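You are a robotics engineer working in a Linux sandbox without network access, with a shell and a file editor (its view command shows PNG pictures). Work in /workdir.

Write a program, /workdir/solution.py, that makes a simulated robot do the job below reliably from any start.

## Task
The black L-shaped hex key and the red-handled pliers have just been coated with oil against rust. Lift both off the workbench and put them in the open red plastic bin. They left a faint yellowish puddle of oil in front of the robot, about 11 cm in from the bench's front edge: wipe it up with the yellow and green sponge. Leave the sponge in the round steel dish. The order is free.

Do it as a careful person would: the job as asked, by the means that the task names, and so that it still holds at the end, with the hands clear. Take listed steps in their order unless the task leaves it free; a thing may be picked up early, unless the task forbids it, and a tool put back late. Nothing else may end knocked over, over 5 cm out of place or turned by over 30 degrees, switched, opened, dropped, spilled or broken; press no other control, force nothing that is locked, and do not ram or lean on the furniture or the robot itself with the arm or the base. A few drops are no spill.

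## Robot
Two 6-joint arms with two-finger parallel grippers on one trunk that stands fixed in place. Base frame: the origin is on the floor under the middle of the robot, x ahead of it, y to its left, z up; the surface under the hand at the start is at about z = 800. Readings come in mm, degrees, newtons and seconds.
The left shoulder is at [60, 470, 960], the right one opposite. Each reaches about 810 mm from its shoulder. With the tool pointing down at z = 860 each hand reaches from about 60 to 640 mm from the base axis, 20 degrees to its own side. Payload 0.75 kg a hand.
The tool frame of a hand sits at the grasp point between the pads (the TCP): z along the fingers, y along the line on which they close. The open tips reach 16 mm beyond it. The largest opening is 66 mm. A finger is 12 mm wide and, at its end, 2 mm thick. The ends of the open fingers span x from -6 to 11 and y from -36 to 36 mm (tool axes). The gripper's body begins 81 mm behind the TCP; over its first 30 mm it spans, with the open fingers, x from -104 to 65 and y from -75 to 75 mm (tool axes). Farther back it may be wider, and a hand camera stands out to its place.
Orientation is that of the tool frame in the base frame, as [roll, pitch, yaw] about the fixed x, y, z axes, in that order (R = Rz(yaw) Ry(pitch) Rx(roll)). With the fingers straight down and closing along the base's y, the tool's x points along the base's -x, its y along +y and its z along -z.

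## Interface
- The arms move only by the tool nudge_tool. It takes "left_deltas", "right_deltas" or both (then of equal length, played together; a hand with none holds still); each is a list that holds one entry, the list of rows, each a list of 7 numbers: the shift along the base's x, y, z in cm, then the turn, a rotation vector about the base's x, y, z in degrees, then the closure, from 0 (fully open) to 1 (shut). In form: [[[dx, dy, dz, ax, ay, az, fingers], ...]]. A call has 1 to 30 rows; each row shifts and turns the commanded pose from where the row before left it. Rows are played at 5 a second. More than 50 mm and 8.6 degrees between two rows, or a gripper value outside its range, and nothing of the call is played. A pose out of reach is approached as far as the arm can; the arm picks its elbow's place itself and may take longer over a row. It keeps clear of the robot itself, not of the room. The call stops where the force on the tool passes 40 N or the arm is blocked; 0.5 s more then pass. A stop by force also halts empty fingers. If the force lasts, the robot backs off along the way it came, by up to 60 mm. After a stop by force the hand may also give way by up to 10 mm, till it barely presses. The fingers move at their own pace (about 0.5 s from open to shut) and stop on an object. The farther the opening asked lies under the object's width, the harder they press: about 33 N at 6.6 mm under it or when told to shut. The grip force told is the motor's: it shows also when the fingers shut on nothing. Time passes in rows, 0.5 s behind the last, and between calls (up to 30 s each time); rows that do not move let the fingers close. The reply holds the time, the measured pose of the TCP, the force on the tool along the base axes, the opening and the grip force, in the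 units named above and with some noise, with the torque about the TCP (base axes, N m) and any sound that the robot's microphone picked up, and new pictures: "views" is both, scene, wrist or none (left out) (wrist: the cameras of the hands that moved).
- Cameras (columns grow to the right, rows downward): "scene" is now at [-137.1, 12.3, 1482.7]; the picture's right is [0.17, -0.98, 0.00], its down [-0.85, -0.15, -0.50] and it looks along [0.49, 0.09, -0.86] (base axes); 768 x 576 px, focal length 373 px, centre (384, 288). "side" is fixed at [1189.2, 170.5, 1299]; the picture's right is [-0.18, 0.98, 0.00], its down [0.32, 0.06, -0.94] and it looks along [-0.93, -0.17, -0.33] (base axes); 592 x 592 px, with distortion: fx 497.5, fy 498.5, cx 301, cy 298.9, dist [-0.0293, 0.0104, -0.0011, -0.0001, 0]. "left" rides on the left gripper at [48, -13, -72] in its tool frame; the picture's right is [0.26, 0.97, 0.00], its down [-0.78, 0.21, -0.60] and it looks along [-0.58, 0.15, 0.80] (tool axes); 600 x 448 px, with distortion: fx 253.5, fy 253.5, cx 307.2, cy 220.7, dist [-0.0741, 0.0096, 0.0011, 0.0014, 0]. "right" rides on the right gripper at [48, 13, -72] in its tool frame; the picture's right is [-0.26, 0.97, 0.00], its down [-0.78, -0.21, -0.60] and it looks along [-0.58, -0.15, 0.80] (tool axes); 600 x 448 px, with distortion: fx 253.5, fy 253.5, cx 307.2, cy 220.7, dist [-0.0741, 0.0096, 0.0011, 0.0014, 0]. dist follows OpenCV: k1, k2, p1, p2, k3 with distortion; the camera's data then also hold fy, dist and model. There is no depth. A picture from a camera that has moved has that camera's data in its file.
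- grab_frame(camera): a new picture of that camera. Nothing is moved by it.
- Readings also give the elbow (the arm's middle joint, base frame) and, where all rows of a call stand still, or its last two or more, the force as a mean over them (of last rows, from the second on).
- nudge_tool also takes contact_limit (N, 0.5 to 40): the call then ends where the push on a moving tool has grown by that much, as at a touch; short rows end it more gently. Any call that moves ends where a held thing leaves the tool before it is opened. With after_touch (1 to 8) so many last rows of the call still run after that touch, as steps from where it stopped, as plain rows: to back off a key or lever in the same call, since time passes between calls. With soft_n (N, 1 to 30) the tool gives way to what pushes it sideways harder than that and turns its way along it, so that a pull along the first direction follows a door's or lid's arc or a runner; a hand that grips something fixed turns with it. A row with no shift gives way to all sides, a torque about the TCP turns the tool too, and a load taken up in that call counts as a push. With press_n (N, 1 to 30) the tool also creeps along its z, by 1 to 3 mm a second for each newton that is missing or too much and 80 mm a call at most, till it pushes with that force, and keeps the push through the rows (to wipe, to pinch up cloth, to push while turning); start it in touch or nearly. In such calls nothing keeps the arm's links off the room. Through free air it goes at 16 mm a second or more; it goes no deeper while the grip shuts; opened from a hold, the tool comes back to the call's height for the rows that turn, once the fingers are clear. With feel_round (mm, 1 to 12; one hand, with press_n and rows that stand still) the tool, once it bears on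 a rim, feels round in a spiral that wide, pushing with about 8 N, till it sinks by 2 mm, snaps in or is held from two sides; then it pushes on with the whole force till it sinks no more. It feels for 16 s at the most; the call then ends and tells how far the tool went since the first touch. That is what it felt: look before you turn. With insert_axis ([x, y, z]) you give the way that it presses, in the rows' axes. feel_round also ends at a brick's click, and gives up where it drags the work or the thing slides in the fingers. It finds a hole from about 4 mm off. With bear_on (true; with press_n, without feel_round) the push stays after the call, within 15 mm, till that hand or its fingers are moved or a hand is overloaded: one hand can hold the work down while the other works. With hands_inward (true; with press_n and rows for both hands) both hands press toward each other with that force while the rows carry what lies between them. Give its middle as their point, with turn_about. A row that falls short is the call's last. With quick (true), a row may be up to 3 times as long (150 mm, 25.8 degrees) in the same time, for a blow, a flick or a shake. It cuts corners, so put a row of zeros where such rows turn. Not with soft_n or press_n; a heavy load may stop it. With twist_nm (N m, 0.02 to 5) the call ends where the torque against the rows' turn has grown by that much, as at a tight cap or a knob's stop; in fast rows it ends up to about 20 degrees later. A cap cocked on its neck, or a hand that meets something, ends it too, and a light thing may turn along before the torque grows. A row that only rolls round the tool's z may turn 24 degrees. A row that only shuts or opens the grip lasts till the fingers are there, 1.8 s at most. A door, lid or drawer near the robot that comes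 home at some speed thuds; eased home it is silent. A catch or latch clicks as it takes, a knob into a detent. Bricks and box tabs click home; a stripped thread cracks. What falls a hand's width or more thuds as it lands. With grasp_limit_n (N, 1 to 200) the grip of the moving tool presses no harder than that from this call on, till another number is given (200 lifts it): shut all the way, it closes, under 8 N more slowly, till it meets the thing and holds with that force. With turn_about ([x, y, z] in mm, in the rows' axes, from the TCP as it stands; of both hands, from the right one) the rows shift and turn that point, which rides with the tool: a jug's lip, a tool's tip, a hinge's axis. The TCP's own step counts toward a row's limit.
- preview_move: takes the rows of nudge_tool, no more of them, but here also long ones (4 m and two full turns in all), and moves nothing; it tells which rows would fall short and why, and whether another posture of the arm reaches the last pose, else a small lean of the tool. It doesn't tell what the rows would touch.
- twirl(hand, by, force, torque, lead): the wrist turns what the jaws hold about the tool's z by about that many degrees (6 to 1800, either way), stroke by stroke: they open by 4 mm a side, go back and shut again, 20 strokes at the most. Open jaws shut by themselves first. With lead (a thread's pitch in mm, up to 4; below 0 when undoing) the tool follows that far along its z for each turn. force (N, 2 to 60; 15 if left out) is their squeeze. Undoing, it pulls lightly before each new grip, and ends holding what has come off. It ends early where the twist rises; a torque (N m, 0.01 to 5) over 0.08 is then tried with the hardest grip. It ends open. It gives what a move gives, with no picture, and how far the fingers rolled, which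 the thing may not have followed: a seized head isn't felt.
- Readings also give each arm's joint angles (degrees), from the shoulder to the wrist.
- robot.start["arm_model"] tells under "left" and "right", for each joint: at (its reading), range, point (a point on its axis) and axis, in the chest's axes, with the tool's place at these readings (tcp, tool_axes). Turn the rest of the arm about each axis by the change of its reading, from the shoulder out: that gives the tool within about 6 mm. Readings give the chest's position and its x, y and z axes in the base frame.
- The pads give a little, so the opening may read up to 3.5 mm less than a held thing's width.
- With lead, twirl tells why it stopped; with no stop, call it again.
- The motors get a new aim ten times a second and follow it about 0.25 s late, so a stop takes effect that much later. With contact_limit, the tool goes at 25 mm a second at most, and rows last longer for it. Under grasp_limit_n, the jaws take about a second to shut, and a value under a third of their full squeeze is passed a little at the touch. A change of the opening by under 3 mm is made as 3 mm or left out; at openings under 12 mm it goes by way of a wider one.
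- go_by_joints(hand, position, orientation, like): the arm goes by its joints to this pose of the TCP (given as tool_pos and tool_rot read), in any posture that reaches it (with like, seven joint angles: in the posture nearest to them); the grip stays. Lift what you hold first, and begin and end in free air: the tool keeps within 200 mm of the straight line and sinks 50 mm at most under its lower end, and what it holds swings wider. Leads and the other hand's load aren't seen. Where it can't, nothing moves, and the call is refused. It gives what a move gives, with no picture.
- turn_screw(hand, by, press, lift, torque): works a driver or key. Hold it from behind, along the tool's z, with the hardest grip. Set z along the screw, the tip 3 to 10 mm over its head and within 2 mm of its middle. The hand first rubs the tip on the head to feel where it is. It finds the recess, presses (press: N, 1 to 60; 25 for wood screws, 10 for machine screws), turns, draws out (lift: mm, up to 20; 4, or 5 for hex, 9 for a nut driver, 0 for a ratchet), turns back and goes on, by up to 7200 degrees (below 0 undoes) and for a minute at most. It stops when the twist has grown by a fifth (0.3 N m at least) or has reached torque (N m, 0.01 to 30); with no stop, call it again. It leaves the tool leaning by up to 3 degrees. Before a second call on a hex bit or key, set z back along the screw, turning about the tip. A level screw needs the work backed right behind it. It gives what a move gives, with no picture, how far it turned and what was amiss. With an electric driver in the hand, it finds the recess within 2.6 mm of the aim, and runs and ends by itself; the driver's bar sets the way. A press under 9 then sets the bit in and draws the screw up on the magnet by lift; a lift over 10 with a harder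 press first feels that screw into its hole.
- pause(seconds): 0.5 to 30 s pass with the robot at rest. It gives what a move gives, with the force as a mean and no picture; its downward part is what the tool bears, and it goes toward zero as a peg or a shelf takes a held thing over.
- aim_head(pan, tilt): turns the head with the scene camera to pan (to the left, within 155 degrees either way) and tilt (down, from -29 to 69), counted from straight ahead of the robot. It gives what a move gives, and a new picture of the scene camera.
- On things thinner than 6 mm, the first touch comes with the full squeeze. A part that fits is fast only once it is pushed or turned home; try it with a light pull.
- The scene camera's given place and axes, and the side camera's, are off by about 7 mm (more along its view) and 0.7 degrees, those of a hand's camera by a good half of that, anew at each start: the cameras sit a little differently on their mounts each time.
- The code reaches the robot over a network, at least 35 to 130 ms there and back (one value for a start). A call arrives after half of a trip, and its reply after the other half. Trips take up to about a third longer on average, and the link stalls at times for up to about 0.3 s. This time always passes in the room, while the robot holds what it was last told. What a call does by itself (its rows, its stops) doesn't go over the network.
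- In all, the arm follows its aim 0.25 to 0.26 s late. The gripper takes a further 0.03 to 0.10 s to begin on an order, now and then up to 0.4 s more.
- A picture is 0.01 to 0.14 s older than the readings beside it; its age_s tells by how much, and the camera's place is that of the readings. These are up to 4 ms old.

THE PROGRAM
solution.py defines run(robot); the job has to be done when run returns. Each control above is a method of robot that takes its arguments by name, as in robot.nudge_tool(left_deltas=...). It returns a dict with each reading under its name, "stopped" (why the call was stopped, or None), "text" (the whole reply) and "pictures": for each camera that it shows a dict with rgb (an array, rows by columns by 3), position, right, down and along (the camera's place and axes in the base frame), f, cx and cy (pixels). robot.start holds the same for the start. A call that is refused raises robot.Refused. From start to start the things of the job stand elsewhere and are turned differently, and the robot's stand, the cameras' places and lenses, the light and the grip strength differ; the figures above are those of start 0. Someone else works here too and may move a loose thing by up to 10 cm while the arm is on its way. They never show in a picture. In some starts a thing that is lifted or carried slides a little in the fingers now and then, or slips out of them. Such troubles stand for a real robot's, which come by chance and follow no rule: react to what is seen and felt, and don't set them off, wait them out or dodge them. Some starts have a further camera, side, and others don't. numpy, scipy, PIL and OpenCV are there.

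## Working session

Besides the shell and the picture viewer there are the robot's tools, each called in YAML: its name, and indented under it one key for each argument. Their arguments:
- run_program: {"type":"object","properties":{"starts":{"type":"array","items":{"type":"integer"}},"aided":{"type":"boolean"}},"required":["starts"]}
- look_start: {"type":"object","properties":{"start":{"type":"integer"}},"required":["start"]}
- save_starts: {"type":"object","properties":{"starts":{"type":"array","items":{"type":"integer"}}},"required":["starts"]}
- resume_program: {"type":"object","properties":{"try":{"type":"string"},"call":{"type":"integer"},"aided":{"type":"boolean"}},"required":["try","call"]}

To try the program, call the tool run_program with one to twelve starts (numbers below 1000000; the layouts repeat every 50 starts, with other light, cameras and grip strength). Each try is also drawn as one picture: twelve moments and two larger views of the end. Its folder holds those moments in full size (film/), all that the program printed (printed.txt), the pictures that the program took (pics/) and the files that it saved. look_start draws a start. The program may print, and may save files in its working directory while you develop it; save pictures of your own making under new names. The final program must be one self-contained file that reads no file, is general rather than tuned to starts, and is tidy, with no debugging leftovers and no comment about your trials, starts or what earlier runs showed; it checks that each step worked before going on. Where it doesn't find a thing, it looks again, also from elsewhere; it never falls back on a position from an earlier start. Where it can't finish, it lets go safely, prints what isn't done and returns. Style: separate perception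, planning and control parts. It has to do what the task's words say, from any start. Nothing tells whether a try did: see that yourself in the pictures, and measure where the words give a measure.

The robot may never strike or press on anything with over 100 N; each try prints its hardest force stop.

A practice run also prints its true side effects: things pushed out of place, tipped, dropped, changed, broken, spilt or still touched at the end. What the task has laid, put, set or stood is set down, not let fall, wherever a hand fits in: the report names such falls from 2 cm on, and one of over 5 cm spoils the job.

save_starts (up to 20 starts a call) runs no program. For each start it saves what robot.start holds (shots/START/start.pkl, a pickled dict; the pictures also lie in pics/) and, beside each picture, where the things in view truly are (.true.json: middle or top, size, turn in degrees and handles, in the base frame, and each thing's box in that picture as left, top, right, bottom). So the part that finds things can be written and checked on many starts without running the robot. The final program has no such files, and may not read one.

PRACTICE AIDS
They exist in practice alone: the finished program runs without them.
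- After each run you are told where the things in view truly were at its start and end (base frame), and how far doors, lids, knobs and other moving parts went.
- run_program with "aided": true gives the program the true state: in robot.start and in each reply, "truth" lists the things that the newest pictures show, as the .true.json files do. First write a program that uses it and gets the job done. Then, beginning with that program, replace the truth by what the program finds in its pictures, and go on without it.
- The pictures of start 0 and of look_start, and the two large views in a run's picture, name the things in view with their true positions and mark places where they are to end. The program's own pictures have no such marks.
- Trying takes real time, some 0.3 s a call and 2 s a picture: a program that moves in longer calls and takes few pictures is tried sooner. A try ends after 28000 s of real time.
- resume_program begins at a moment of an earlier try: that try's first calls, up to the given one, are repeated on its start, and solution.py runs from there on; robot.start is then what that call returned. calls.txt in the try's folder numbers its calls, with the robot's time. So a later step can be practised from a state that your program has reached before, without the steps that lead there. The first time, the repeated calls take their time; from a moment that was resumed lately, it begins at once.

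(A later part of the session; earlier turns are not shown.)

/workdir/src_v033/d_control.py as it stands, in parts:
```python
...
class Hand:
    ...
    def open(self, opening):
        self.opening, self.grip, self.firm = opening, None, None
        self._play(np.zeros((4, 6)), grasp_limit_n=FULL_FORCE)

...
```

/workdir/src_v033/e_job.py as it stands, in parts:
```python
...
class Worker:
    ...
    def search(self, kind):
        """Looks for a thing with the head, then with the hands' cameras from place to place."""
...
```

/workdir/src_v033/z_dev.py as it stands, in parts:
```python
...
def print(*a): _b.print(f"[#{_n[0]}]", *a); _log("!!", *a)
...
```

View /workdir/runs/035_start203/film.png

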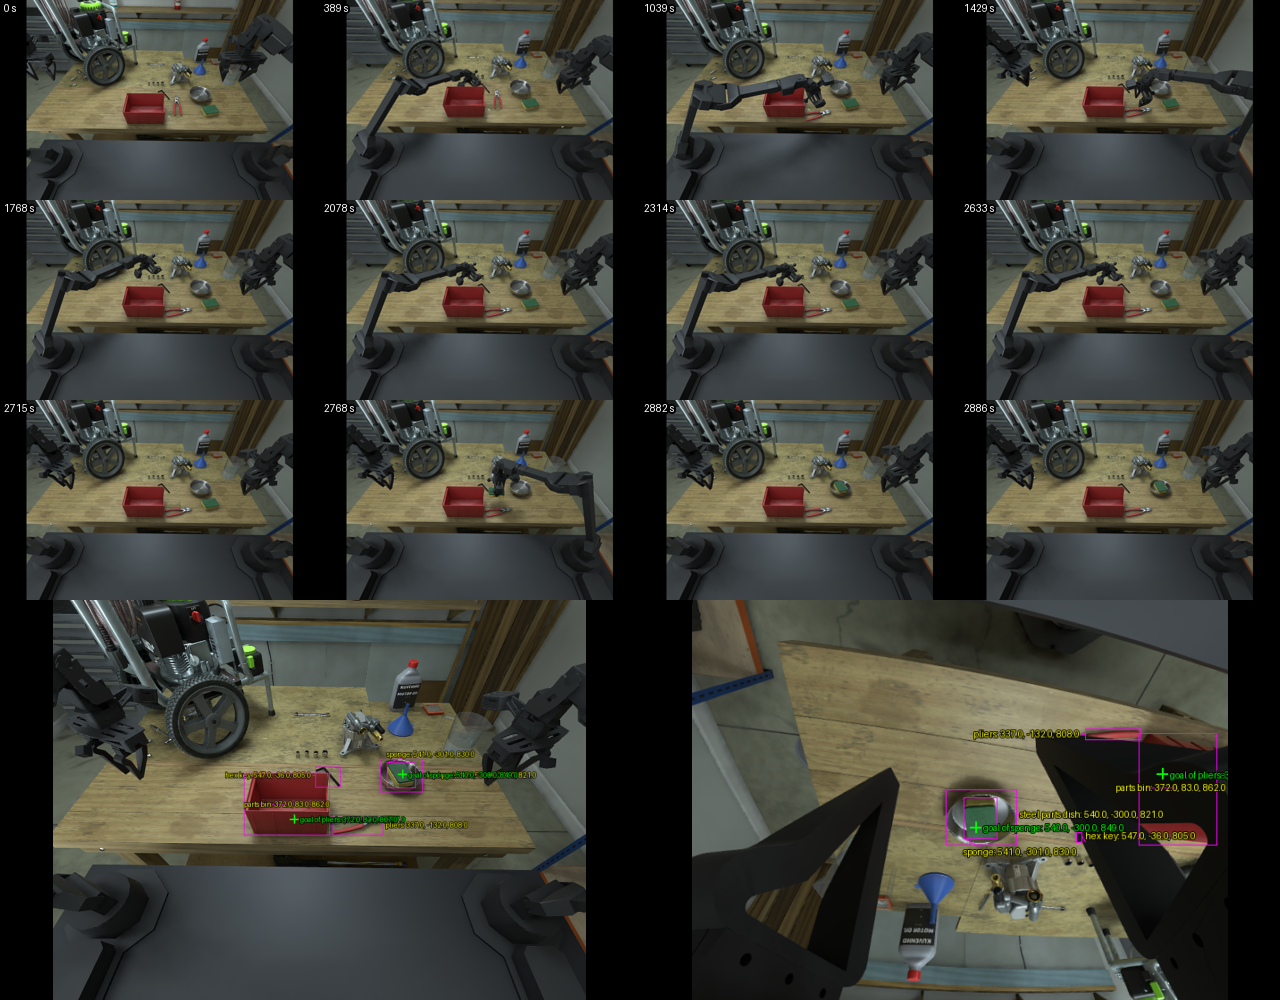

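```bash
cd /workdir && sed -n 17,85p runs/035_start203/log.txt | cut -c1-200
```

```text
  look left ok=True shift [20.5  6.7  8.8] twist [ 1.5  0.2 -0.9] pose [631.4  13.3 982.7] [118.4 -36.5 -35.2] offs [array([ 6.3, -1.3, -1.3])]
  track hex key(623.4,-14.5,210.0,-1 m0.75 v0.91) -> hex key(623.2,-13.1,210.5,-1 m0.75 v0.57)
    #9 t24 left 4 rows [-19.7  -7.4 -15.6]  -> w 38.0 g 0.1 F [21.6, -16.1, -2.5]  
      goal [612.    5.8 967.7] [120.5 -37.8 -36.7] err [ -0.3   0.4 -29.5] [0.  1.7 2. ]
    #10 t25 left 2 rows [  0.4  -0.4 -14.8]  -> w 38.0 g 0.0 F [11.7, -9.6, 1.7]  
      goal [612.    5.8 923.2] [120.5 -35.8 -34.2] err [ 0.4 -0.9 15.5] [ 0.3 -0.9 -1.3]
    #11 t26 left 2 rows [ -0.2   0.8 -14.6]  -> w 38.0 g 0.1 F [-4.8, 4.2, 1.9]  
      goal [612.    5.8 923.8] [120.5 -35.9 -34.2] err [-0.9 -1.4 14. ] [-0.2 -1.1 -0.8]
    #12 t27 left 2 rows [  1.    1.3 -14.6]  -> w 38.0 g 0.1 F [-18.7, 13.8, -0.7]  
      goal [612.    5.8 922.7] [120.5 -35.8 -34.2] err [-1.9  0.1 -3. ] [-0.1  0.1  0.5]
    #13 t28 left 2 rows [  2.1  -0.3 -14.5]  -> w 38.0 g 0.0 F [-18.8, 14.5, 0.7]  
      goal [612.    5.8 904.8] [120.5 -34.4 -32.3] err [-0.5  0.6  0.3] [-0.1  0.3 -0.1]
    #14 t29 left 2 rows [  0.7  -0.7 -14.6]  -> w 38.0 g 0.0 F [-19.3, 14.7, 1.0]  
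      goal [612.    5.8 890. ] [120.5 -33.2 -30.8] err [-0.1 -1.  -0.7] [ 0.2 -0.2  0. ]
    #15 t30 left 2 rows [  0.4   0.8 -14.5]  -> w 38.0 g 0.1 F [-18.9, 15.7, 1.3]  
      goal [612.    5.8 874.3] [120.5 -31.9 -29.2] err [0.2 0.1 0.4] [-0.1  0.  -0.2]
    #16 t31 left 2 rows [-0.1 -0.1 -7.8]  -> w 38.0 g 0.1 F [-20.0, 15.5, 1.9]  
      goal [612.    5.8 866.7] [120.5 -31.4 -28.5] err [-0.5  0.5  0.2] [ 0.1 -0.   0.1]
    #17 t32 left 2 rows [ 0.6 -0.6 -7.8]  -> w 38.0 g 0.0 F [-20.3, 15.7, 1.4]  
      goal [612.    5.8 859. ] [120.5 -30.8 -27.8] err [ 0.5  0.5 -0.2] [-0.3  0.2 -0. ]
    #18 t33 left 2 rows [-0.4 -0.6 -5.6]  -> w 38.0 g 0.0 F [-18.5, 13.2, 1.7]  
      goal [612.    5.8 853. ] [120.5 -30.4 -27.2] err [-0.1  0.3 -1. ] [ 0.2 -0.   0.1]
    #19 t34 left 1 rows [0. 0. 0.] {'views': 'wrist'} -> w 38.0 g 0.1 F [-6.7, 4.8, 2.1]  
  look left ok=True shift [22.   9.5  3.9] twist [ 1.4  0.8 -1.3] pose [613.5   8.9 847. ] [120.6 -30.6 -26.5] offs [array([ 6.3, -1.3, -1.3])]
  track hex key(623.2,-13.1,210.5,-1 m0.75 v0.57) -> hex key(624.5,-13.4,210.0,-1 m0.70 v1.00)
    #20 t35 left 2 rows [-0.1 -3.3 -8.1]  -> w 38.0 g 0.1 F [-10.7, 8.8, 2.9]  
      goal [613.5   5.7 839. ] [120.  -30.6 -26.9] err [1.4 2.3 0.5] [0.  0.2 0.1]
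    #21 t36 left 2 rows [-1.4 -2.3 -8.1]  -> w 38.0 g 0.1 F [-10.0, 9.0, 5.7]  
      goal [613.5   5.7 831.6] [120.  -30.6 -26.9] err [ 0.6 -0.   1.9] [-0.1  0.  -0. ]
    #22 t37 left 2 rows [-0.6  0.  -8. ]  -> w 38.0 g 0.1 F [1.1, -0.8, 3.8]  
      goal [613.5   5.7 825.4] [120.  -30.6 -26.9] err [ 0.9 -1.3  2.3] [ 0.  -0.3 -0.5]
    #23 t38 left 2 rows [-0.8  1.2 -3.6]  -> w 38.0 g 0.1 F [3.3, -3.0, 4.9]  
      goal [613.5   5.7 824. ] [120.  -30.6 -26.9] err [ 0.2 -0.6  0.8] [ 0.1 -0.1 -0.3]
    #24 t39 left 1 rows [0. 0. 0.] {'views': 'wrist'} -> w 38.0 g 0.1 F [3.9, -2.3, 4.5]  
  look left ok=True shift [22.   9.8  3.8] twist [ 1.5  1.1 -1.4] pose [613.4   5.5 824.3] [120.  -30.7 -26.9] offs [array([ 6.3, -1.3, -1.3])]
  track hex key(624.5,-13.4,210.0,-1 m0.70 v1.00) -> hex key(624.9,-13.4,209.8,-1 m0.66 v1.00)
    #25 t40 left 2 rows [ 0.5  0.2 -8. ]  -> w 38.0 g 0.1 F [-6.2, 5.0, 4.8]  
      goal [613.9   5.7 816.3] [119.8 -30.7 -26.8] err [-1.3  0.1 -1.9] [0.2 0.3 0.2]
    #26 t42 left 2 rows [ 1.2 -0.1 -8.1]  -> w 38.0 g 0.0 F [-6.9, 6.6, 9.1]  
      goal [613.9   5.7 806.5] [119.8 -30.7 -26.8] err [ 0.1 -1.7  6.5] [-0.5 -0.6 -0. ]
    #27 t42 left 2 rows [-0.2  1.5 -7.9]  -> w 38.2 g 0.4 F [-16.7, 13.1, 13.0]  
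      goal [613.9   5.7 805. ] [119.8 -30.7 -26.8] err [ 1.2 -1.9  8.1] [ 0.2 -0.6 -0.2]
    #28 t44 left 2 rows [0. 0. 8.]  -> w 38.2 g 0.2 F [-1.6, 1.9, 7.3]  
      goal [615.1   3.8 821.1] [120.  -31.3 -27. ] err [ 0.  0. -8.] [ 0.3  0.1 -0.1]
!! Looking again: the left hand met something on its way down.
TAKE left hex key at (0, 22) turn 270 lean 40 roll -8 open 38 cost 31.5 [613.9   5.7 805.9] [479.8 -30.7 -26.8]
    #29 t46 left 2 rows [ 0.  0. 12.]  -> w 65.3 g 0.1 F [0.2, 2.8, 0.7]  
      goal [615.2   3.8 825.1] [120.2 -31.2 -27.1] err [  6.5   8.7 -10.1] [ 1.2  1.  -0.2]
    #30 t47 left 3 rows [-6.4 -8.4 11.8]  -> w 65.5 g 0.2 F [13.4, -6.2, -3.1]  
      goal [615.2   3.8 827. ] [120.2 -31.2 -27.1] err [  2.    5.6 -11.7] [-0.2  1.1  0.5]
    #31 t48 left 2 rows [-2.1 -5.4 11.7]  -> w 66.1 g 0.0 F [21.8, -18.9, -6.4]  
      goal [615.2   3.8 827.3] [120.2 -31.2 -27.1] err [-11.3  -6.2 -12.7] [-0.9  0.5  1.5]
    #32 t50 left 3 rows [11.   6.2 11.7]  -> w 66.1 g 0.0 F [6.4, -5.6, -6.5]  
      goal [615.2   3.8 826.6] [120.2 -31.2 -27.1] err [-5.  -1.4 -6. ] [-0.3  0.3  0.9]
    #33 t51 left 2 rows [ 4.8  1.4 11.8]  -> w 66.1 g 0.0 F [-0.3, 0.8, -8.8]  
      goal [615.2   3.8 832.7] [120.2 -31.2 -27.1] err [ 1.5 -0.7 -0.7] [ 0.2 -0.1 -0.1]
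    #34 t52 left 2 rows [-1.5  0.7 12. ]  -> w 66.1 g 0.1 F [-0.2, 1.1, -8.5]  
      goal [615.2   3.8 844. ] [120.2 -31.2 -27.1] err [2.3 1.  0.2] [ 0.2  0.3 -0.3]
    #35 t53 left 2 rows [-2.2 -0.9 12. ]  -> w 66.1 g 0.0 F [3.8, -3.2, -8.4]  
      goal [615.2   3.8 856.2] [120.2 -31.2 -27.1] err [ 0.8  0.2 -0.1] [-0.1 -0.1 -0.1]
    #36 t54 left 2 rows [-0.8 -0.2 12. ]  -> w 66.1 g 0.0 F [-0.8, 0.9, -8.5]  
      goal [615.2   3.8 868.2] [120.2 -31.2 -27.1] err [ 0.2 -0.9 -0. ] [-0.1 -0.1  0. ]
    #37 t55 left 4 rows [-1.4  1.6 57.8]  -> w 66.1 g 0.1 F [21.6, -17.6, -2.6]  
      goal [615.2   3.8 928.5] [120.2 -37.4 -35.1] err [ 3.4 -3.8  4.8] [ 0.  -0.2 -0. ]
    #38 t56 left 1 rows [ -4.4   5.5 -20.2]  -> w 66.1 g 0.1 F [15.7, -12.9, -2.1]  
      goal [613.9   5.7 912.5] [119.8 -35.8 -33.3] err [-1.1 -2.1  7.4] [-0.1 -1.  -0.6]
  track bin(392.5,92.3,269.1,1 m0.93 v1.00) -> bin(391.0,91.9,269.9,1 m0.93 v0.99)
  track sponge0(412.0,-337.8,103.1,1 m0.83 v1.00) -> sponge0(412.0,-337.8,103.1,1 m0.83 v1.00)
  track dish(556.0,-297.5,0.0,1 m0.73 v1.00) -> dish(555.9,-297.5,-0.1,1 m0.73 v1.00)
```

```bash
cd /workdir && n=$(grep -n "SEARCH pliers" runs/035_start203/log.txt | cut -d: -f1); sed -n "$((n-40)),$((n+85))p" runs/035_start203/log.txt | grep -v "track \(bin\|sponge\|dish\|hex\)" | cut -c1-190
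```

```text
    #852 t1062 left 3 rows [ 2.2 -1.6 -1.6]  -> w 65.9 g 0.0 F [-4.8, 11.6, 3.1]  
      goal [ 334.7 -118.3  821. ] [-73.5 -23.   -6.8] err [-0.1 -1.6  1.1] [-0.1 -0.5 -0.3]
    #853 t1063 left 2 rows [ 0.1  1.5 -1.1]  -> w 65.9 g 0.0 F [3.5, -7.3, 3.4]  
      goal [ 334.7 -118.3  821. ] [-73.5 -23.   -6.8] err [ 0.5 -0.8 -0.2] [ 0.1 -0.5 -0.2]
    #854 t1064 left 2 rows [-0.5  0.7 -8. ]  -> w 65.9 g 0.0 F [-0.4, -1.9, 3.8]  
      goal [ 334.7 -118.3  812.8] [-73.5 -23.   -6.8] err [-0.3  0.4  1.1] [0.1 0.  0.3]
    #855 t1065 left 2 rows [ 0.2 -0.4 -8. ]  -> w 65.7 g 0.0 F [-3.5, 8.4, 4.6]  
      goal [ 334.7 -118.3  805.9] [-73.5 -23.   -6.8] err [0.6 0.6 0.7] [0.  0.3 0.1]
    #856 t1066 left 2 rows [-0.7 -0.5 -8. ]  -> w 65.5 g 0.0 F [-2.8, 6.9, 11.3]  
      goal [ 334.7 -118.3  798.6] [-73.5 -23.   -6.8] err [ 2.4 -1.1  7.8] [ 0.4 -0.2 -0.4]
    #857 t1067 left 1 rows [0.  0.  4.6]  -> w 65.5 g 0.0 F [-1.8, 4.0, 7.1]  
      goal [ 337.1 -119.3  811. ] [-73.1 -23.2  -7.2] err [ 0.3 -0.4 -4.6] [ 0.  -0.2 -0.2]
    #858 t1069 left 4 rows [0. 0. 0.] {'grasp_limit_n': 200.0} -> w 48.1 g 33.0 F [-4.8, 11.5, 4.9]  
    #859 t1070 left 4 rows [0. 0. 0.] {'grasp_limit_n': 200.0} -> w 48.1 g 33.2 F [-4.8, 10.4, 4.9]  
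    #860 t1071 left 1 rows [0.  0.  7.8]  -> w 48.1 g 33.2 F [-5.1, 13.4, 0.3]  
      goal [ 338.6 -119.3  814.2] [-73.4 -23.4  -7.4] err [-1.1  1.3 -7.7] [-0.   0.4  0.3]
    #861 t1072 left 1 rows [ 1.  -1.2  7.7]  -> w 48.1 g 33.2 F [-7.7, 14.7, -2.4]  
      goal [ 338.6 -119.3  814.3] [-73.4 -23.4  -7.4] err [-2.   2.4 -7.7] [0.1 0.9 0.5]
    #862 t1073 left 2 rows [ 1.8 -2.2  7.7]  -> w 48.1 g 33.0 F [-7.0, 14.8, -4.2]  
      goal [ 338.6 -119.3  814.3] [-73.4 -23.4  -7.4] err [-0.7  1.2 -6.1] [0.  0.7 0.2]
    #863 t1074 left 1 rows [ 0.6 -1.   7. ]  -> w 48.1 g 33.3 F [6.3, -11.9, -4.4]  
      goal [ 338.6 -119.3  815.2] [-73.4 -23.4  -7.4] err [-1.2  0.7 -6.6] [0.1 0.6 0.4]
    #864 t1074 left 1 rows [ 1.1 -0.5  7. ]  -> w 48.1 g 32.6 F [7.2, -17.2, -8.3]  
      goal [ 338.6 -119.3  815.6] [-73.4 -23.4  -7.4] err [-1.4  0.1 -7.1] [-0.   0.4  0.2]
    #865 t1075 left 1 rows [1.3 0.  7. ]  -> w 48.1 g 32.8 F [12.0, -26.4, -7.5]  
      goal [ 338.6 -119.3  815.5] [-73.4 -23.4  -7.4] err [-0.5 -0.2 -1.8] [-0.2 -0.1 -0. ]
    #866 t1076 left 1 rows [0.5 0.2 7. ]  -> w 48.1 g 33.5 F [3.1, -5.9, -9.5]  
      goal [ 338.6 -119.3  820.7] [-73.4 -23.4  -7.4] err [-0.5  1.1 -3.4] [0.1 0.2 0.1]
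PUT left pliers cost 13.2 [392.5  92.3 846.1] [269.1   0.    0. ]
    #867 t1077 left 2 rows [ 0.  0. 12.]  -> w 48.1 g 32.7 F [0.4, 0.1, -11.0]  
      goal [ 338.  -118.1  829.3] [-73.3 -23.2  -7.3] err [ 0.5 -0.3 -1.3] [ 0.1  0.1 -0. ]
    #868 t1078 left 2 rows [-0.5  0.3 12. ]  -> w 48.1 g 33.3 F [0.9, -0.9, -10.1]  
      goal [ 338.  -118.1  840. ] [-73.3 -23.2  -7.3] err [ 1.2 -1.1  0.4] [0.  0.1 0. ]
    #869 t1079 left 2 rows [-1.2  1.1 12. ]  -> w 48.1 g 33.1 F [0.6, -1.0, -10.3]  
      goal [ 338.  -118.1  852.4] [-73.3 -23.2  -7.3] err [ 0.7  0.2 -0.1] [ 0.   0.1 -0.1]
    #870 t1080 left 2 rows [-0.7 -0.2 12. ]  -> w 48.1 g 32.9 F [1.5, -0.1, -11.1]  
      goal [ 338.  -118.1  864.3] [-73.3 -23.2  -7.3] err [ 1.1 -0.1  0. ] [ 0.2  0.1 -0.1]
    #871 t1082 left 10 rows [ -3.5   4.8 188.8]  -> w 0.0 g 22.8 F [-9.7, 17.3, -5.6] STOP stopped in row 4 (left hand): the held thing left the tool; the commanded pose is now the measured 
    #872 t1084 left 6 rows [0. 0. 0.]  -> w 0.0 g 22.8 F [-5.3, 9.8, -2.5]  
!! Looking again: the pliers slipped out of the fingers.
SEARCH pliers
    #873 t1085 left 3 rows [-0.7  1.5 44.4]  -> w 0.0 g 22.4 F [11.2, -20.6, 0.5]  
      goal [ 339.9 -123.8  986. ] [-73.4 -35.6 -13.1] err [  2.1  -2.6 -17.8] [0.  1.2 0.6]
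    #874 t1090 left 21 rows [-71.  498.9 112.7]  -> w 0.0 g 22.2 F [8.2, -5.1, 5.6]  
      goal [ 265.  380. 1080.] [-25.   0.   0.] err [ 1.6 -2.5 29.6] [-0.5 -0.5 -2.2]
  survey #875 moved=True bin(392.5,92.3,269.1,1 m0.93 v1.00) sponge0(412.0,-337.8,103.1,1 m0.83 v1.00) dish(556.0,-297.5,0.0,1 m0.73 v1.00) pliers(359.5,-138.9,280.2,1 s1 m0.57 v1.00) hex ke
TAKE right pliers at (-27, 0) turn 180 lean -16 roll 0 open 66 cost 28.3 [ 354.7 -112.3  801.4] [460.2  15.7   2.8]
    #876 t1098 right 12 rows [  84.6  263.1 -197.4]  -> w 65.9 g 0.1 F [-10.3, -10.5, 0.1]  
      goal [ 354.7 -112.3  901.4] [100.2  15.7   2.8] err [-4.2 -5.4 -2.4] [-0.4 -0.4  0.7]
  track pliers(359.5,-138.9,280.2,1 s1 m0.57 v1.00) -> pliers(360.3,-138.3,281.0,1 s1 m0.59 v0.92)
  survey #877 moved=False 
    #878 t1102 right 1 rows [0. 0. 0.] {'views': 'wrist'} -> w 65.9 g 0.2 F [-9.1, -8.6, 1.2]  
  look right ok=False shift [14.9  8.9 10.1] twist [-0.6 -2.3  0.7] pose [ 351.8 -115.6  899.1] [100.   15.4   3.4] offs [array([ 0. ,  1.5, -2.6])]
  track pliers(359.5,-138.9,280.2,1 s1 m0.57 v1.00) -> pliers(362.9,-133.6,280.4,1 s2 m0.73 v0.97)
    #879 t1104 right 3 rows [  6.1   8.5 -15. ]  -> w 65.9 g 0.1 F [-11.3, -12.1, 1.0]  
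      goal [ 358.1 -107.1  884.1] [100.4  15.7   2.9] err [-1.3 -1.2 -0.8] [0.  0.1 0.4]
    #880 t1105 right 2 rows [ 1.2  1.3 -8. ]  -> w 65.9 g 0.1 F [-9.6, -10.7, 1.8]  
      goal [ 358.1 -107.1  875.3] [100.4  15.7   2.9] err [0.8 0.1 0.6] [ 0.2 -0.   0.1]
    #881 t1106 right 2 rows [-0.8 -0.1 -8. ]  -> w 65.9 g 0.0 F [2.5, 0.8, 5.8]  
      goal [ 358.1 -107.1  867.9] [100.4  15.7   2.9] err [3.8 2.7 4.1] [ 0.2  0.3 -0.6]
    #882 t1107 right 3 rows [-3.7 -2.6 -8. ]  -> w 65.9 g 0.1 F [0.0, -0.7, 5.1]  
      goal [ 358.1 -107.1  864. ] [100.4  15.7   2.9] err [-0.4 -0.2 -0.3] [ 0.1  0.3 -0.3]
    #883 t1108 right 2 rows [ 0.4  0.3 -2.7]  -> w 65.9 g 0.1 F [-4.3, -6.2, 2.7]  
      goal [ 358.1 -107.1  861. ] [100.4  15.7   2.9] err [-1.4 -0.9 -1.5] [-0.1 -0.1 -0. ]
    #884 t1109 right 1 rows [0. 0. 0.] {'views': 'wrist'} -> w 65.9 g 0.1 F [-4.6, -5.9, 3.0]  
  look right ok=False shift [14.9  8.9 10.1] twist [-0.6 -2.3  0.7] pose [ 356.6 -108.   859.4] [100.3  15.6   2.9] offs [array([ 0.2,  1.5, -2.3])]
  track pliers(362.9,-133.6,280.4,1 s2 m0.73 v0.97) -> pliers(363.3,-133.4,280.9,1 s3 m0.72 v0.96)
    #885 t1110 right 2 rows [ 1.6  1.  -8. ]  -> w 65.9 g 0.1 F [-7.7, -6.1, 3.8]  
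      goal [ 358.2 -106.9  851.4] [100.9  15.7   3. ] err [-3.  -1.3 -1. ] [-0.1 -0.5  0.7]
    #886 t1112 right 2 rows [ 2.8  1.1 -8. ]  -> w 65.9 g 0.0 F [-2.4, -2.7, 5.0]  
      goal [ 358.2 -106.9  842.4] [100.9  15.7   3. ] err [1.6 2.  1.2] [ 0.1  0.2 -0.2]
    #887 t1113 right 2 rows [-1.5 -2.  -8. ]  -> w 65.9 g 0.0 F [3.2, 2.9, 6.0]  
      goal [ 358.2 -106.9  835.6] [100.9  15.7   3. ] err [1.2 1.5 1.6] [ 0.2  0.3 -0.3]
    #888 t1114 right 2 rows [-1.1 -1.4 -5.2]  -> w 65.9 g 0.1 F [1.7, 4.3, 6.5]  
      goal [ 358.2 -106.9  832. ] [100.9  15.7   3. ] err [ 0.2 -0.7  0.5] [-0.1  0.  -0.3]
    #889 t1114 right 1 rows [0. 0. 0.] {'views': 'wrist'} -> w 65.9 g 0.1 F [1.8, 2.6, 5.4]  
  look right ok=False shift [14.9  8.9 10.1] twist [-0.6 -2.3  0.7] pose [ 358.3 -107.8  832.2] [100.8  15.7   2.7] offs [array([ 0.2,  1.5, -2.3])]
  track pliers(363.3,-133.4,280.9,1 s3 m0.72 v0.96) -> pliers(363.1,-132.5,280.9,1 s4 m0.68 v0.94)
    #890 t1116 right 2 rows [-0.2  1.8 -8. ]  -> w 65.9 g 0.1 F [-3.1, -3.3, 5.7]  
      goal [ 358.  -106.   824.2] [100.9  15.7   3. ] err [-0.9 -1.8 -1.1] [-0.3 -0.3  0.2]
    #891 t1117 right 2 rows [ 0.8  1.7 -2.1]  -> w 65.9 g 0.0 F [-8.8, -9.6, 4.1]  
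      goal [ 358. -106.  821.] [100.9  15.7   3. ] err [-1.5 -2.2 -2.2] [-0.3 -0.5  0.6]
    #892 t1118 right 4 rows [ 1.3  2.  -0.5]  -> w 65.9 g 0.0 F [-2.6, -2.5, 3.6]  
      goal [ 358.  -106.   818.3] [100.9  15.7   3. ] err [ 0.8  1.1 -0.4] [ 0.2  0.1 -0.3]
    #893 t1119 right 2 rows [-0.7 -1.1 -8. ]  -> w 65.9 g 0.0 F [-2.4, -1.4, 8.3]  
      goal [ 358.  -106.   809.9] [100.9  15.7   3. ] err [1.9 3.  5. ] [ 0.2  0.6 -0.5]
    #894 t1120 right 2 rows [-1.7 -2.9 -8. ]  -> w 65.2 g 0.2 F [-0.3, -1.7, 17.0]  
      goal [ 358.  -106.   806.9] [100.9  15.7   3. ] err [2.4 2.9 7.9] [ 0.1  0.9 -0.4]
    #895 t1121 right 2 rows [ 0.   0.  12.9]  -> w 66.1 g 0.4 F [0.1, 1.9, -0.6]  
      goal [ 360.5 -103.1  827.8] [101.   16.6   2.6] err [ -0.8  -0.6 -12.6] [ 0.4 -0.3  0.2]
!! Looking again: the right hand met something on its way down.
TAKE right pliers at (-27, 0) turn 180 lean -16 roll 0 open 66 cost 28.3 [ 358.  -106.   801.4] [460.9  15.7   3. ]
    #896 t1124 right 2 rows [ 0.  0. 12.]  -> w 66.1 g 0.1 F [-1.0, -0.2, -7.1]  
      goal [ 359.7 -103.7  827.1] [101.4  16.2   2.7] err [ -4.   -4.4 -11.5] [-0.3 -1.3  1.2]
    #897 t1125 right 2 rows [ 3.6  4.  12. ]  -> w 65.9 g 0.0 F [2.5, 2.3, -8.2]  
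      goal [ 359.7 -103.7  827.6] [101.4  16.2   2.7] err [-3.7 -4.3 -7.8] [-0.6 -1.3  1.1]
    #898 t1126 right 2 rows [ 3.4  3.9 12. ]  -> w 65.9 g 0.1 F [-0.9, -0.8, -9.9]  
      goal [ 359.7 -103.7  831.8] [101.4  16.2   2.7] err [-0.6 -0.3 -0.9] [-0.3 -0.   0.2]
    #899 t1127 right 2 rows [ 0.5  0.3 12. ]  -> w 65.9 g 0.0 F [-1.8, -0.9, -8.4]  
      goal [ 359.7 -103.7  842.9] [101.4  16.2   2.7] err [ 0.5  1.2 -0.1] [ 0.4  0.3 -0. ]
    #900 t1128 right 2 rows [-0.5 -1.1 12. ]  -> w 65.9 g 0.0 F [-2.2, -1.6, -11.2]  
      goal [ 359.7 -103.7  854.8] [101.4  16.2   2.7] err [0.9 0.7 0.1] [-0.2  0.2 -0.1]
    #901 t1129 right 2 rows [-0.9 -0.6 12. ]  -> w 65.9 g 0.1 F [-2.0, -2.2, -8.7]  
      goal [ 359.7 -103.7  866.9] [101.4  16.2   2.7] err [0.9 1.1 1.2] [0.1 0.2 0.1]
    #902 t1130 right 3 rows [-0.9 -1.  49.2]  -> w 65.9 g 0.0 F [0.4, -0.9, -9.0]  
      goal [ 359.7 -103.7  917.4] [101.4  16.2   2.7] err [ 2.  -0.2 -2. ] [-0.1 -0.1 -0.3]
    #903 t1131 right 1 rows [ -3.4  -2.  -14. ]  -> w 65.9 g 0.2 F [11.0, 9.1, 1.1]  
      goal [ 358.  -106.   901.4] [100.9  15.7   3. ] err [ 2.6  3.  12. ] [ 0.4  0.4 -0.9]
  track pliers(363.1,-132.5,280.9,1 s4 m0.68 v0.94) -> pliers(360.3,-138.6,280.9,1 s1 m0.59 v1.00)
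  survey #904 moved=False 
    #905 t1136 right 1 rows [0. 0. 0.] {'views': 'wrist'} -> w 65.9 g 0.0 F [5.2, 5.2, -0.2]  
  look right ok=False shift [14.9  8.9 10.1] twist [-0.6 -2.3  0.7] pose [ 359.8 -102.7  913.3] [101.2  16.2   2.3] offs [array([ 0.2,  1.5, -2.3])]
  track pliers(363.1,-132.5,280.9,1 s4 m0.68 v0.94) -> pliers(363.3,-133.2,281.5,1 s2 m0.75 v0.98)
    #906 t1137 right 2 rows [ -1.6  -3.9 -15. ]  -> w 65.9 g 0.0 F [4.1, 5.2, 5.6]  
```

```bash
cd /workdir && cat > tools/t_touch.py <<'E'
import re,os,sys,numpy as np
def vec(s): return np.array([float(x) for x in s.split()])
for r in sorted(os.listdir('runs')):
    if int(r[:3])<int(sys.argv[1]) or not os.path.exists(f'runs/{r}/log.txt'): continue
    L=open(f'runs/{r}/log.txt').read().split('\n'); o=[]; cur=None; nf=0; nl=0; seen=set()
    for l in L:
        if l.startswith('  look'): nl+=1; nf+='ok=False' in l
        if l.startswith('TAKE'):
            cur=None
            if 'sponge' not in l:
                m=re.search(r'TAKE (\w)\w+ (\w).* cost \S+ \[(.*?)\]',l); cur=[m[1]+m[2],vec(m[3])[2],None,None,None]
        elif cur and l.startswith('  look'):
            m=re.search(r'ok=(\w+) shift \[(.*?)\]',l); cur[3]=vec(m[2]); cur[4]=m[1]
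        elif cur and l.startswith('      goal'):
            m=re.search(r'goal \[(.*?)\].*err \[(.*?)\]',l); cur[2]=vec(m[1])[2]+vec(m[2])[2]
        elif cur and ('grasp_limit_n' in l or 'met something' in l) and cur[3] is not None:
            if cur[0] not in seen: o.append(f"{cur[0]} {cur[2]-cur[1]:+.1f}{'!' if 'met' in l else ''}{'' if cur[4]=='True' else '?'} ({cur[3][0]:.0f},{cur[3][1]:.0f})")
            seen.add(cur[0]); cur=None
    print(r[1:].replace('start',''),' '.join(o),f'reg fail {nf}/{nl}' if nf else '')
E
python3 tools/t_touch.py 28
```

```text
28_11 lh +5.9! (-1,22) rp +0.8 (-1,10) lp +1.8 (-2,13) reg fail 4/27
28_13 rh +0.7? (-5,8) lh +0.5? (-2,-1) rp +1.8 (-2,6) lp -0.8 (-2,-1) reg fail 3/31
28_14 lh +1.7 (3,1) lp +3.7 (3,4) reg fail 2/20
28_15 lh +0.1 (-4,-8) rp -1.2 (-2,6) lp +1.5 (-4,-8) 
28_16 lh -0.4 (-10,1) lp -3.8 (-7,9) reg fail 2/20
28_55 lh +2.9 (12,15) rp +1.6 (10,9) lp +3.2 (9,13) reg fail 1/26
29_17 lh +0.7? (0,4) rp +0.0? (-4,-1) lp +2.2? (0,7) reg fail 7/24
29_18 lh -0.7? (-5,-1) lp -0.2 (-0,1) reg fail 2/25
29_19 lh +1.3 (1,-9) rp +3.2 (-2,-3) lp +1.6 (-3,-9) 
29_20 lh +1.4 (1,-14) lp +1.4 (-4,-18) reg fail 4/20
29_21 lh +1.6? (10,3) rp +0.3 (10,4) lp +0.8 (8,0) reg fail 4/24
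29_22 lh +2.5 (0,13) lp +1.0? (1,11) reg fail 4/20
30_1 lh -2.7 (3,0) lp +1.8 (3,-2) reg fail 2/23
30_23 lh -1.2 (-7,-5) lp -1.1 (-9,-7) reg fail 2/20
30_26 lh -1.0 (-12,11) rp -1.3 (-6,10) lp -0.2 (-10,7) reg fail 2/24
30_27 lh +2.2 (-1,5) rp +1.4 (-3,-2) lp +0.7 (-6,1) reg fail 2/24
30_28 lh +2.5 (8,25) lp +1.7 (8,24) reg fail 3/20
30_29 lh -1.5 (5,-9) lp +1.1 (1,-6) reg fail 6/28
31_54 lh -2.3 (8,10) rp -0.4 (2,0) lp +0.5 (6,9) reg fail 5/32
31_58 lh +1.1 (-4,-8) lp +2.4 (-5,-3) reg fail 3/26
31_60 lh +0.9 (9,8) rp -2.1 (9,-1) lp +0.4 (9,9) reg fail 2/24
31_67 lh +3.9 (5,6) lp +2.8 (3,7) reg fail 2/22
31_74 lh +1.8 (14,10) rp +0.7 (11,10) lp +1.6 (9,8) reg fail 2/26
31_75 lh +3.5 (15,10) rp +1.0? (18,-6) lp +0.7 (16,-0) reg fail 7/42
32_52 lh +0.3 (-8,-7) rp +0.2 (-8,4) lp -0.7 (-7,-7) 
32_53 rh +3.7 (4,3) rp +0.0 (7,-3) reg fail 3/20
32_56 lh +1.1 (-4,-2) rp +0.1 (-4,-6) lp +2.3? (-6,-3) reg fail 5/24
32_57 lh -0.6 (6,6) rp +0.1 (5,4) lp -0.1 (6,6) reg fail 1/26
32_61 lh +2.6? (-1,18) rp +1.2 (-0,10) lp +3.1 (-2,13) reg fail 4/30
32_62 lh -0.6 (-11,-14) rp -1.2 (-10,-8) lp -0.7 (-9,-16) reg fail 1/25
33_103 lh +2.8? (-13,-1) rp -0.1 (-10,4) reg fail 3/34
33_153 lh +3.0? (-1,3) rp -1.2 (2,4) lp +3.1? (-3,-2) reg fail 7/27
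33_59 lh -1.7 (-2,9) rp -1.0 (0,-1) lp -1.5 (7,8) reg fail 2/31
33_63 lh +0.3 (-1,19) rp -0.6 (2,24) lp -0.1? (0,16) reg fail 1/24
33_66 lh +2.6? (4,1) lp +1.8 (2,2) reg fail 8/32
34_1 lh -0.8 (-0,0) 
34_13 lh +1.7 (-4,4) 
34_59 lh -1.4 (0,7) 
34_8 lh +1.4 (-0,16) 
35_101 lh +2.1? (7,11) lp +0.5 (8,11) reg fail 5/33
35_102 lh +0.5 (3,-8) rp +0.7 (-0,-1) lp +0.4 (-1,-12) 
35_111 lh -1.0? (-10,2) rp -1.5 (-6,-4) lp +0.0 (-8,-4) reg fail 3/24
35_113 lh +1.4 (5,8) rp -0.2 (6,12) lp +0.9 (3,5) 
35_118 lh +2.2? (15,-9) rp +3.0 (14,-12) lp +2.2 (13,-6) reg fail 2/29
35_203 lh +7.2! (22,10) rp +4.4 (18,9) lp +4.4? (12,8) reg fail 62/221
```

```bash
cd /workdir && sed -n 1,260p src/b_perception.py
```

```text
# ======================================================================================
# Perception
# ======================================================================================

class Grid:
    """A raster on the bench; rows run along x and columns along y."""

    def __init__(self, middle, half, step):
        half = np.broadcast_to(half, 2)
        self.step = step
        self.origin = np.array(middle[:2], float) - half
        self.shape = tuple(int(2 * h / step) + 1 for h in half)

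    def xy(self, index):
        return self.origin + np.asarray(index) * self.step

    def index(self, xy):
        return (np.asarray(xy)[..., :2] - self.origin) / self.step

    @cached_property
    def points(self):
        return self.xy(np.moveaxis(np.indices(self.shape), 0, -1))


def disc(radius):
    size = 2 * int(round(radius)) + 1
    return cv2.getStructuringElement(cv2.MORPH_ELLIPSE, (size, size))


def blur(image, sigma):
    rows, columns = np.broadcast_to(sigma, 2)
    return cv2.GaussianBlur(image.astype(np.float32), (0, 0), sigmaX=float(columns), sigmaY=float(rows))


def masked_blur(image, mask, sigma):
    return blur(image * mask, sigma) / (blur(mask, sigma) + 1e-4)


def climb(score, start, steps, tolerance=0.02):
    """The nearest maximum of score."""
    start, steps = np.array(start, float), np.array(steps, float)
    simplex = np.vstack([np.zeros(len(start)), np.eye(len(start))])
    found = minimize(lambda x: -score(start + x * steps), simplex[0], method="Nelder-Mead",
                     options={"initial_simplex": simplex, "xatol": tolerance, "fatol": 1e-3})
    return start + found.x * steps


class View:
    """A picture with its camera. Tones are log(R/G), log(B/G) and log(G), less the wood's."""

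    def __init__(self, picture, wood_tone=None):
        self.rgb = np.ascontiguousarray(picture["rgb"])
        self.position = np.array(picture["position"], float)
        axes = np.array([picture["right"], picture["down"], picture["along"]]).T
        self.axes = Rotation.from_matrix(axes).as_matrix()
        self.focal = np.array([picture["f"], picture.get("fy", picture["f"])])
        self.centre = np.array([picture["cx"], picture["cy"]])
        self.distortion = picture.get("dist")
        self.clear = np.ones(self.rgb.shape[:2], np.float32)
        red, green, blue = np.moveaxis(np.log(blur(self.rgb, 0.6) + 4), -1, 0)
        tones = np.dstack([red - green, blue - green, green])
        self.wood_tone = self._wood_tone(tones, wood_tone)
        self.tones = tones - self.wood_tone

    def _wood_tone(self, tones, earlier):
        grid = Grid(ZONE_MIDDLE, (170, 500), 4)
        samples = self.from_above(tones, grid, 0)[self.from_above(self.clear, grid, 0) > 0.99]
        tone = np.array([0.11, -0.38, 4.8], np.float32) if earlier is None else earlier
        windows = [(0.25, 0.22, 1.1), (0.1, 0.12, 0.6)] if earlier is None else [(0.08, 0.1, 0.6)]
        for window in windows:
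            alike = samples[np.all(np.abs(samples - tone) < window, axis=1)]
            if len(alike) > 300:
                tone = np.median(alike, axis=0)
        return tone

    def project(self, points):
        seen = (points - self.position) @ self.axes
        x, y = np.moveaxis(np.clip(seen[..., :2] / np.maximum(seen[..., 2:], 1e-3), -2, 2), -1, 0)
        if self.distortion is not None:
            k1, k2, p1, p2, k3 = self.distortion
            r2 = x * x + y * y
            gain = 1 + r2 * (k1 + r2 * (k2 + r2 * k3))
            x, y = (x * gain + 2 * p1 * x * y + p2 * (r2 + 2 * x * x),
                    y * gain + p1 * (r2 + 2 * y * y) + 2 * p2 * x * y)
        return np.stack([x, y], -1) * self.focal + self.centre

    def from_above(self, image, grid, height):
        """The image resampled on a level plane; zero outside the picture."""
        pixels = self.project(at_height(grid.points, height)).astype(np.float32)
        return cv2.remap(image, pixels[..., 0], pixels[..., 1], cv2.INTER_LINEAR)

    def sample(self, image, points):
        return map_coordinates(image, np.moveaxis(self.project(points), -1, 0)[::-1], order=1)

    def hide(self, parts, margin):
        """Marks what these convex parts cover as not in view."""
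        covered = np.zeros(self.clear.shape, np.uint8)
        for part in parts:
            cv2.fillConvexPoly(covered, cv2.convexHull(self.project(part).round().astype(np.int32)), 1)
        self.clear[cv2.dilate(covered, disc(margin)) > 0] = 0

    @cached_property
    def colours(self):
        """For each colour, how surely each pixel has it."""
        u, v, light = np.moveaxis(self.tones, -1, 0)
        red, green = ramp(u, 0.14, 0.34), ramp(u, -0.18, -0.34) * ramp(v, 0.35, 0.25)
        grey = ramp(v, 0.08, 0.2) * ramp(np.abs(u + 0.1), 0.25, 0.15)
        yellow = ramp(0.2 * np.clip(light, 0, 0.5) - v, 0.12, 0.24) * (1 - green) * (1 - red)
        wood = (np.abs(u) < 0.11) & (v < 0.13) & (v > -0.25) & (light > -0.85) & (light < 0.45)
        framed = cv2.erode(binary_fill_holes(red > 0.3).astype(np.float32), disc(1))    # as the bin's label is
        return {"red": red, "within red": np.maximum(red, framed), "green": green, "yellow": yellow,
                "steel": grey, "wood": wood.astype(np.float32)}


# ---- where a hand's camera is --------------------------------------------------------

def wood_grain(view, grid, finest):
    """The bench's grain from above, at even contrast, and where it shows."""
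    wood = cv2.morphologyEx(view.colours["wood"], cv2.MORPH_CLOSE, np.ones((2, 2), np.uint8))
    shows = view.from_above(cv2.erode(wood, np.ones((5, 5), np.uint8)) * view.clear, grid, 0) > 0.99
    light = view.from_above(view.tones[..., 2], grid, 0)
    grain = (masked_blur(light, shows, finest / grid.step) - masked_blur(light, shows, 9 / grid.step)) * shows
    contrast = np.sqrt(masked_blur(grain * grain, shows, 20 / grid.step)) + 0.01
    return np.clip(grain / contrast, -2, 2).astype(np.float32), shows.astype(np.float32)


def match_patches(grain, shows, reference, reference_shows, reach, size=26):
    """For patches of grain: their places, their places in the reference, and the likeness."""
    padded, matches = np.pad(reference, reach), []
    for i, j in product(*(range(0, n - size, size // 2) for n in grain.shape)):
        patch, mask = grain[i:i + size, j:j + size], shows[i:i + size, j:j + size]
        if mask.mean() < 0.5 or reference_shows[i:i + size, j:j + size].mean() < 0.5:
            continue
        area = padded[i:i + size + 2 * reach, j:j + size + 2 * reach]
        energy = np.maximum(cv2.matchTemplate(area * area, mask, cv2.TM_CCORR), 0.2 * size * size)
        like = cv2.matchTemplate(area, patch, cv2.TM_CCORR) / np.sqrt((patch * patch).sum() * energy + 1e-6)
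        u, v = np.unravel_index(like.argmax(), like.shape)
        if like[u, v] > 0.3 and 0 < u < 2 * reach and 0 < v < 2 * reach:
            fine = [(a - c) / (2 * (a - 2 * b + c) - 1e-9) for a, b, c in (like[u - 1:u + 2, v], like[u, v - 1:v + 2])]
            place = np.argwhere(mask).mean(0) + (i, j)
            matches.append([*place, *(place + (u - reach, v - reach) + fine), like[u, v]])
    matches = np.array(matches).reshape(-1, 5)
    return matches[:, :2], matches[:, 2:4], matches[:, 4]


def register(view, reference, doubt, doubt_angle):
    """Corrects the view's camera so that its wood grain lies on the reference's. False if it can't."""
    position, axes = view.position, view.axes
    height = position[2] - BENCH
    grid = Grid(position + axes[:, 2] * height * 0.6, min(300, 1.3 * height + 40), 2.0)
    known = wood_grain(reference, grid, 1.5)
    change, agree = np.zeros(6), np.zeros(0, bool)
    for reach, scales in ((2 * doubt + 2 * doubt_angle * height, (12, 6, 3)), (12, (4, 2)), (6, (1.5,))):
        here, there, likeness = match_patches(*wood_grain(view, grid, 2.2), *known, int(reach / grid.step))
        if len(here) < 10:
            agree = np.zeros(0, bool)
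            break
        rays = (at_height(grid.xy(here), 0) - view.position) @ view.axes @ axes.T

        def misses(x):
            start, ways = position + x[:3], rays @ turned(x[3:]).T
            return start[:2] + ways[:, :2] * ((BENCH - start[2]) / ways[:, 2:]) - grid.xy(there)

        def residuals(x, scale):
            miss = misses(x)
            square = (miss * miss).sum(1) + 1e-9
            weight = 2 * likeness * np.sqrt(np.log1p(square / scale ** 2) / square)
            return np.r_[(miss * weight[:, None]).ravel(), x[:3] / doubt, x[3:] / doubt_angle]

        for scale in scales:
            change = least_squares(residuals, change, args=(scale,), method="lm", max_nfev=200,
                                   x_scale=[5, 5, 5, 0.03, 0.03, 0.03]).x
        view.position, view.axes = position + change[:3], turned(change[3:]) @ axes
        agree = (np.linalg.norm(misses(change), axis=1) < 2.5) & (likeness > 0.55)
    if agree.sum() >= 14 and agree.mean() > 0.55:
        return True
    view.position, view.axes = position, axes
    return False


def camera_offset(view, tcp, tool, sign):
    """How far a hand's camera sits from its nominal place (tool axes), by the open fingertips.

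    Returns the offset and how crisply the fingertips showed."""
    outline = TIP_OUTLINE * [1, sign, 1]
    share = np.linspace(0.1, 0.9, 9)[:, None]
    bright = np.log(blur(view.rgb.max(2), 0.8) + 10)

    def contrast(image, offset):
        pixels = view.project((outline - offset) @ tool.T + tcp)
        starts, ways = pixels[:, :-1, None], np.diff(pixels, axis=1)[:, :, None]
        outward = ways[..., ::-1] * [1, -1] / np.linalg.norm(ways, axis=-1, keepdims=True)
        outward *= 1.5 * sign * np.array([1, -1])[:, None, None, None]
        outer, inner = (map_coordinates(image, np.moveaxis(starts + ways * share + s * outward, -1, 0)[::-1], order=1)
                        for s in (1, -1))
        return np.clip(outer - inner, -1, 1.5).mean()

    soft = blur(bright, 2)
    offset = max(corners(span(-9, 9, 1.5), span(-7.5, 7.5, 1.5), span(-9, 9, 3)), key=lambda o: contrast(soft, o))
    for image in (soft, bright):
        offset = climb(lambda o: contrast(image, o), offset, (1, 1, 1))
    return offset, contrast(bright, offset)


# ---- where the things are ------------------------------------------------------------

@lru_cache(None)
def template(mark, radius):
    """Points in and round a mark, with weights that sum to 1/2 and to -1/2."""
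    axis = span(-radius - mark.rim, radius + mark.rim, 1.5)
    points = np.stack(np.meshgrid(axis, axis), -1).reshape(-1, 2)
    depth = mark.outline(points)
    inside, around = (depth < 0) & (depth > -mark.hollow), (depth > 0) & (depth < mark.rim)
    weights = inside / inside.sum() / 2 - around / around.sum() / 2
    return points[inside | around], weights[inside | around]


def evidence(view, mark, grid, floor):
    """From above: 1 where the mark's colour shows and -1 where another does; and what is in view."""
    height = floor + mark.height
    clear = (view.from_above(view.clear, grid, height) > 0.99).astype(np.float32)
    if mark.colour == "thin dark":
        red_light = view.from_above(view.tones[..., 0] + view.tones[..., 2], grid, height)
        darker = cv2.morphologyEx(red_light, cv2.MORPH_BLACKHAT, disc(10 / grid.step))
        grey = view.from_above(view.colours["steel"], grid, height)
        off_platform = grid.points[..., 0] > PLATFORM_EDGE + 35
        has = (ramp(darker + 0.4 * grey, 0.3, 0.8) * off_platform).astype(np.float32)
    else:
        has = view.from_above(view.colours[mark.colour], grid, height)
    return (2 * has - 1) * clear, clear


def refine_flat(view, thing):
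    """The best fit of a flat mark close to where the thing is thought to lie.

    What the part in view leaves open stays as it was."""
    kind = thing.kind
    grid = Grid(thing.xy, kind.radius + 40, 1.0)
    points, weights = template(kind.mark, kind.radius)
    sharp, seen = evidence(view, kind.mark, grid, thing.floor)
    inside = weights > 0

    def placed(pose):
        return Thing(kind, *pose[:3], thing.side, thing.floor, np.clip(pose[3], 0, PLIERS_SPREAD) * kind.hinged)

    def fit(image, pose):
        cells = grid.index(placed(pose).world(points)).T
        has, shows = (map_coordinates(layer, cells, order=1) for layer in (image, seen))
        shares = [has[part].sum() / max(shows[part].sum(), 0.15 * part.sum()) for part in (inside, ~inside)]
        return (shares[0] - shares[1]) / 2, shows[inside].mean()

    def score(image, pose):
        return fit(image, pose)[0] - (placed(pose).shift_from(thing) / 80) ** 2 - 1e-3 * abs(pose[3] - thing.spread)

    pose = (thing.x, thing.y, thing.yaw, thing.spread)
    for image, step in ((blur(sharp, 2.5), 3), (blur(sharp, 0.8), 1)):
        pose = climb(lambda p: score(image, p), pose, (step, step, step * DEG, 2 * step * DEG), 0.05)
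    match, visible = fit(sharp, pose)
    return replace(placed(pose), match=match, visible=visible)
```

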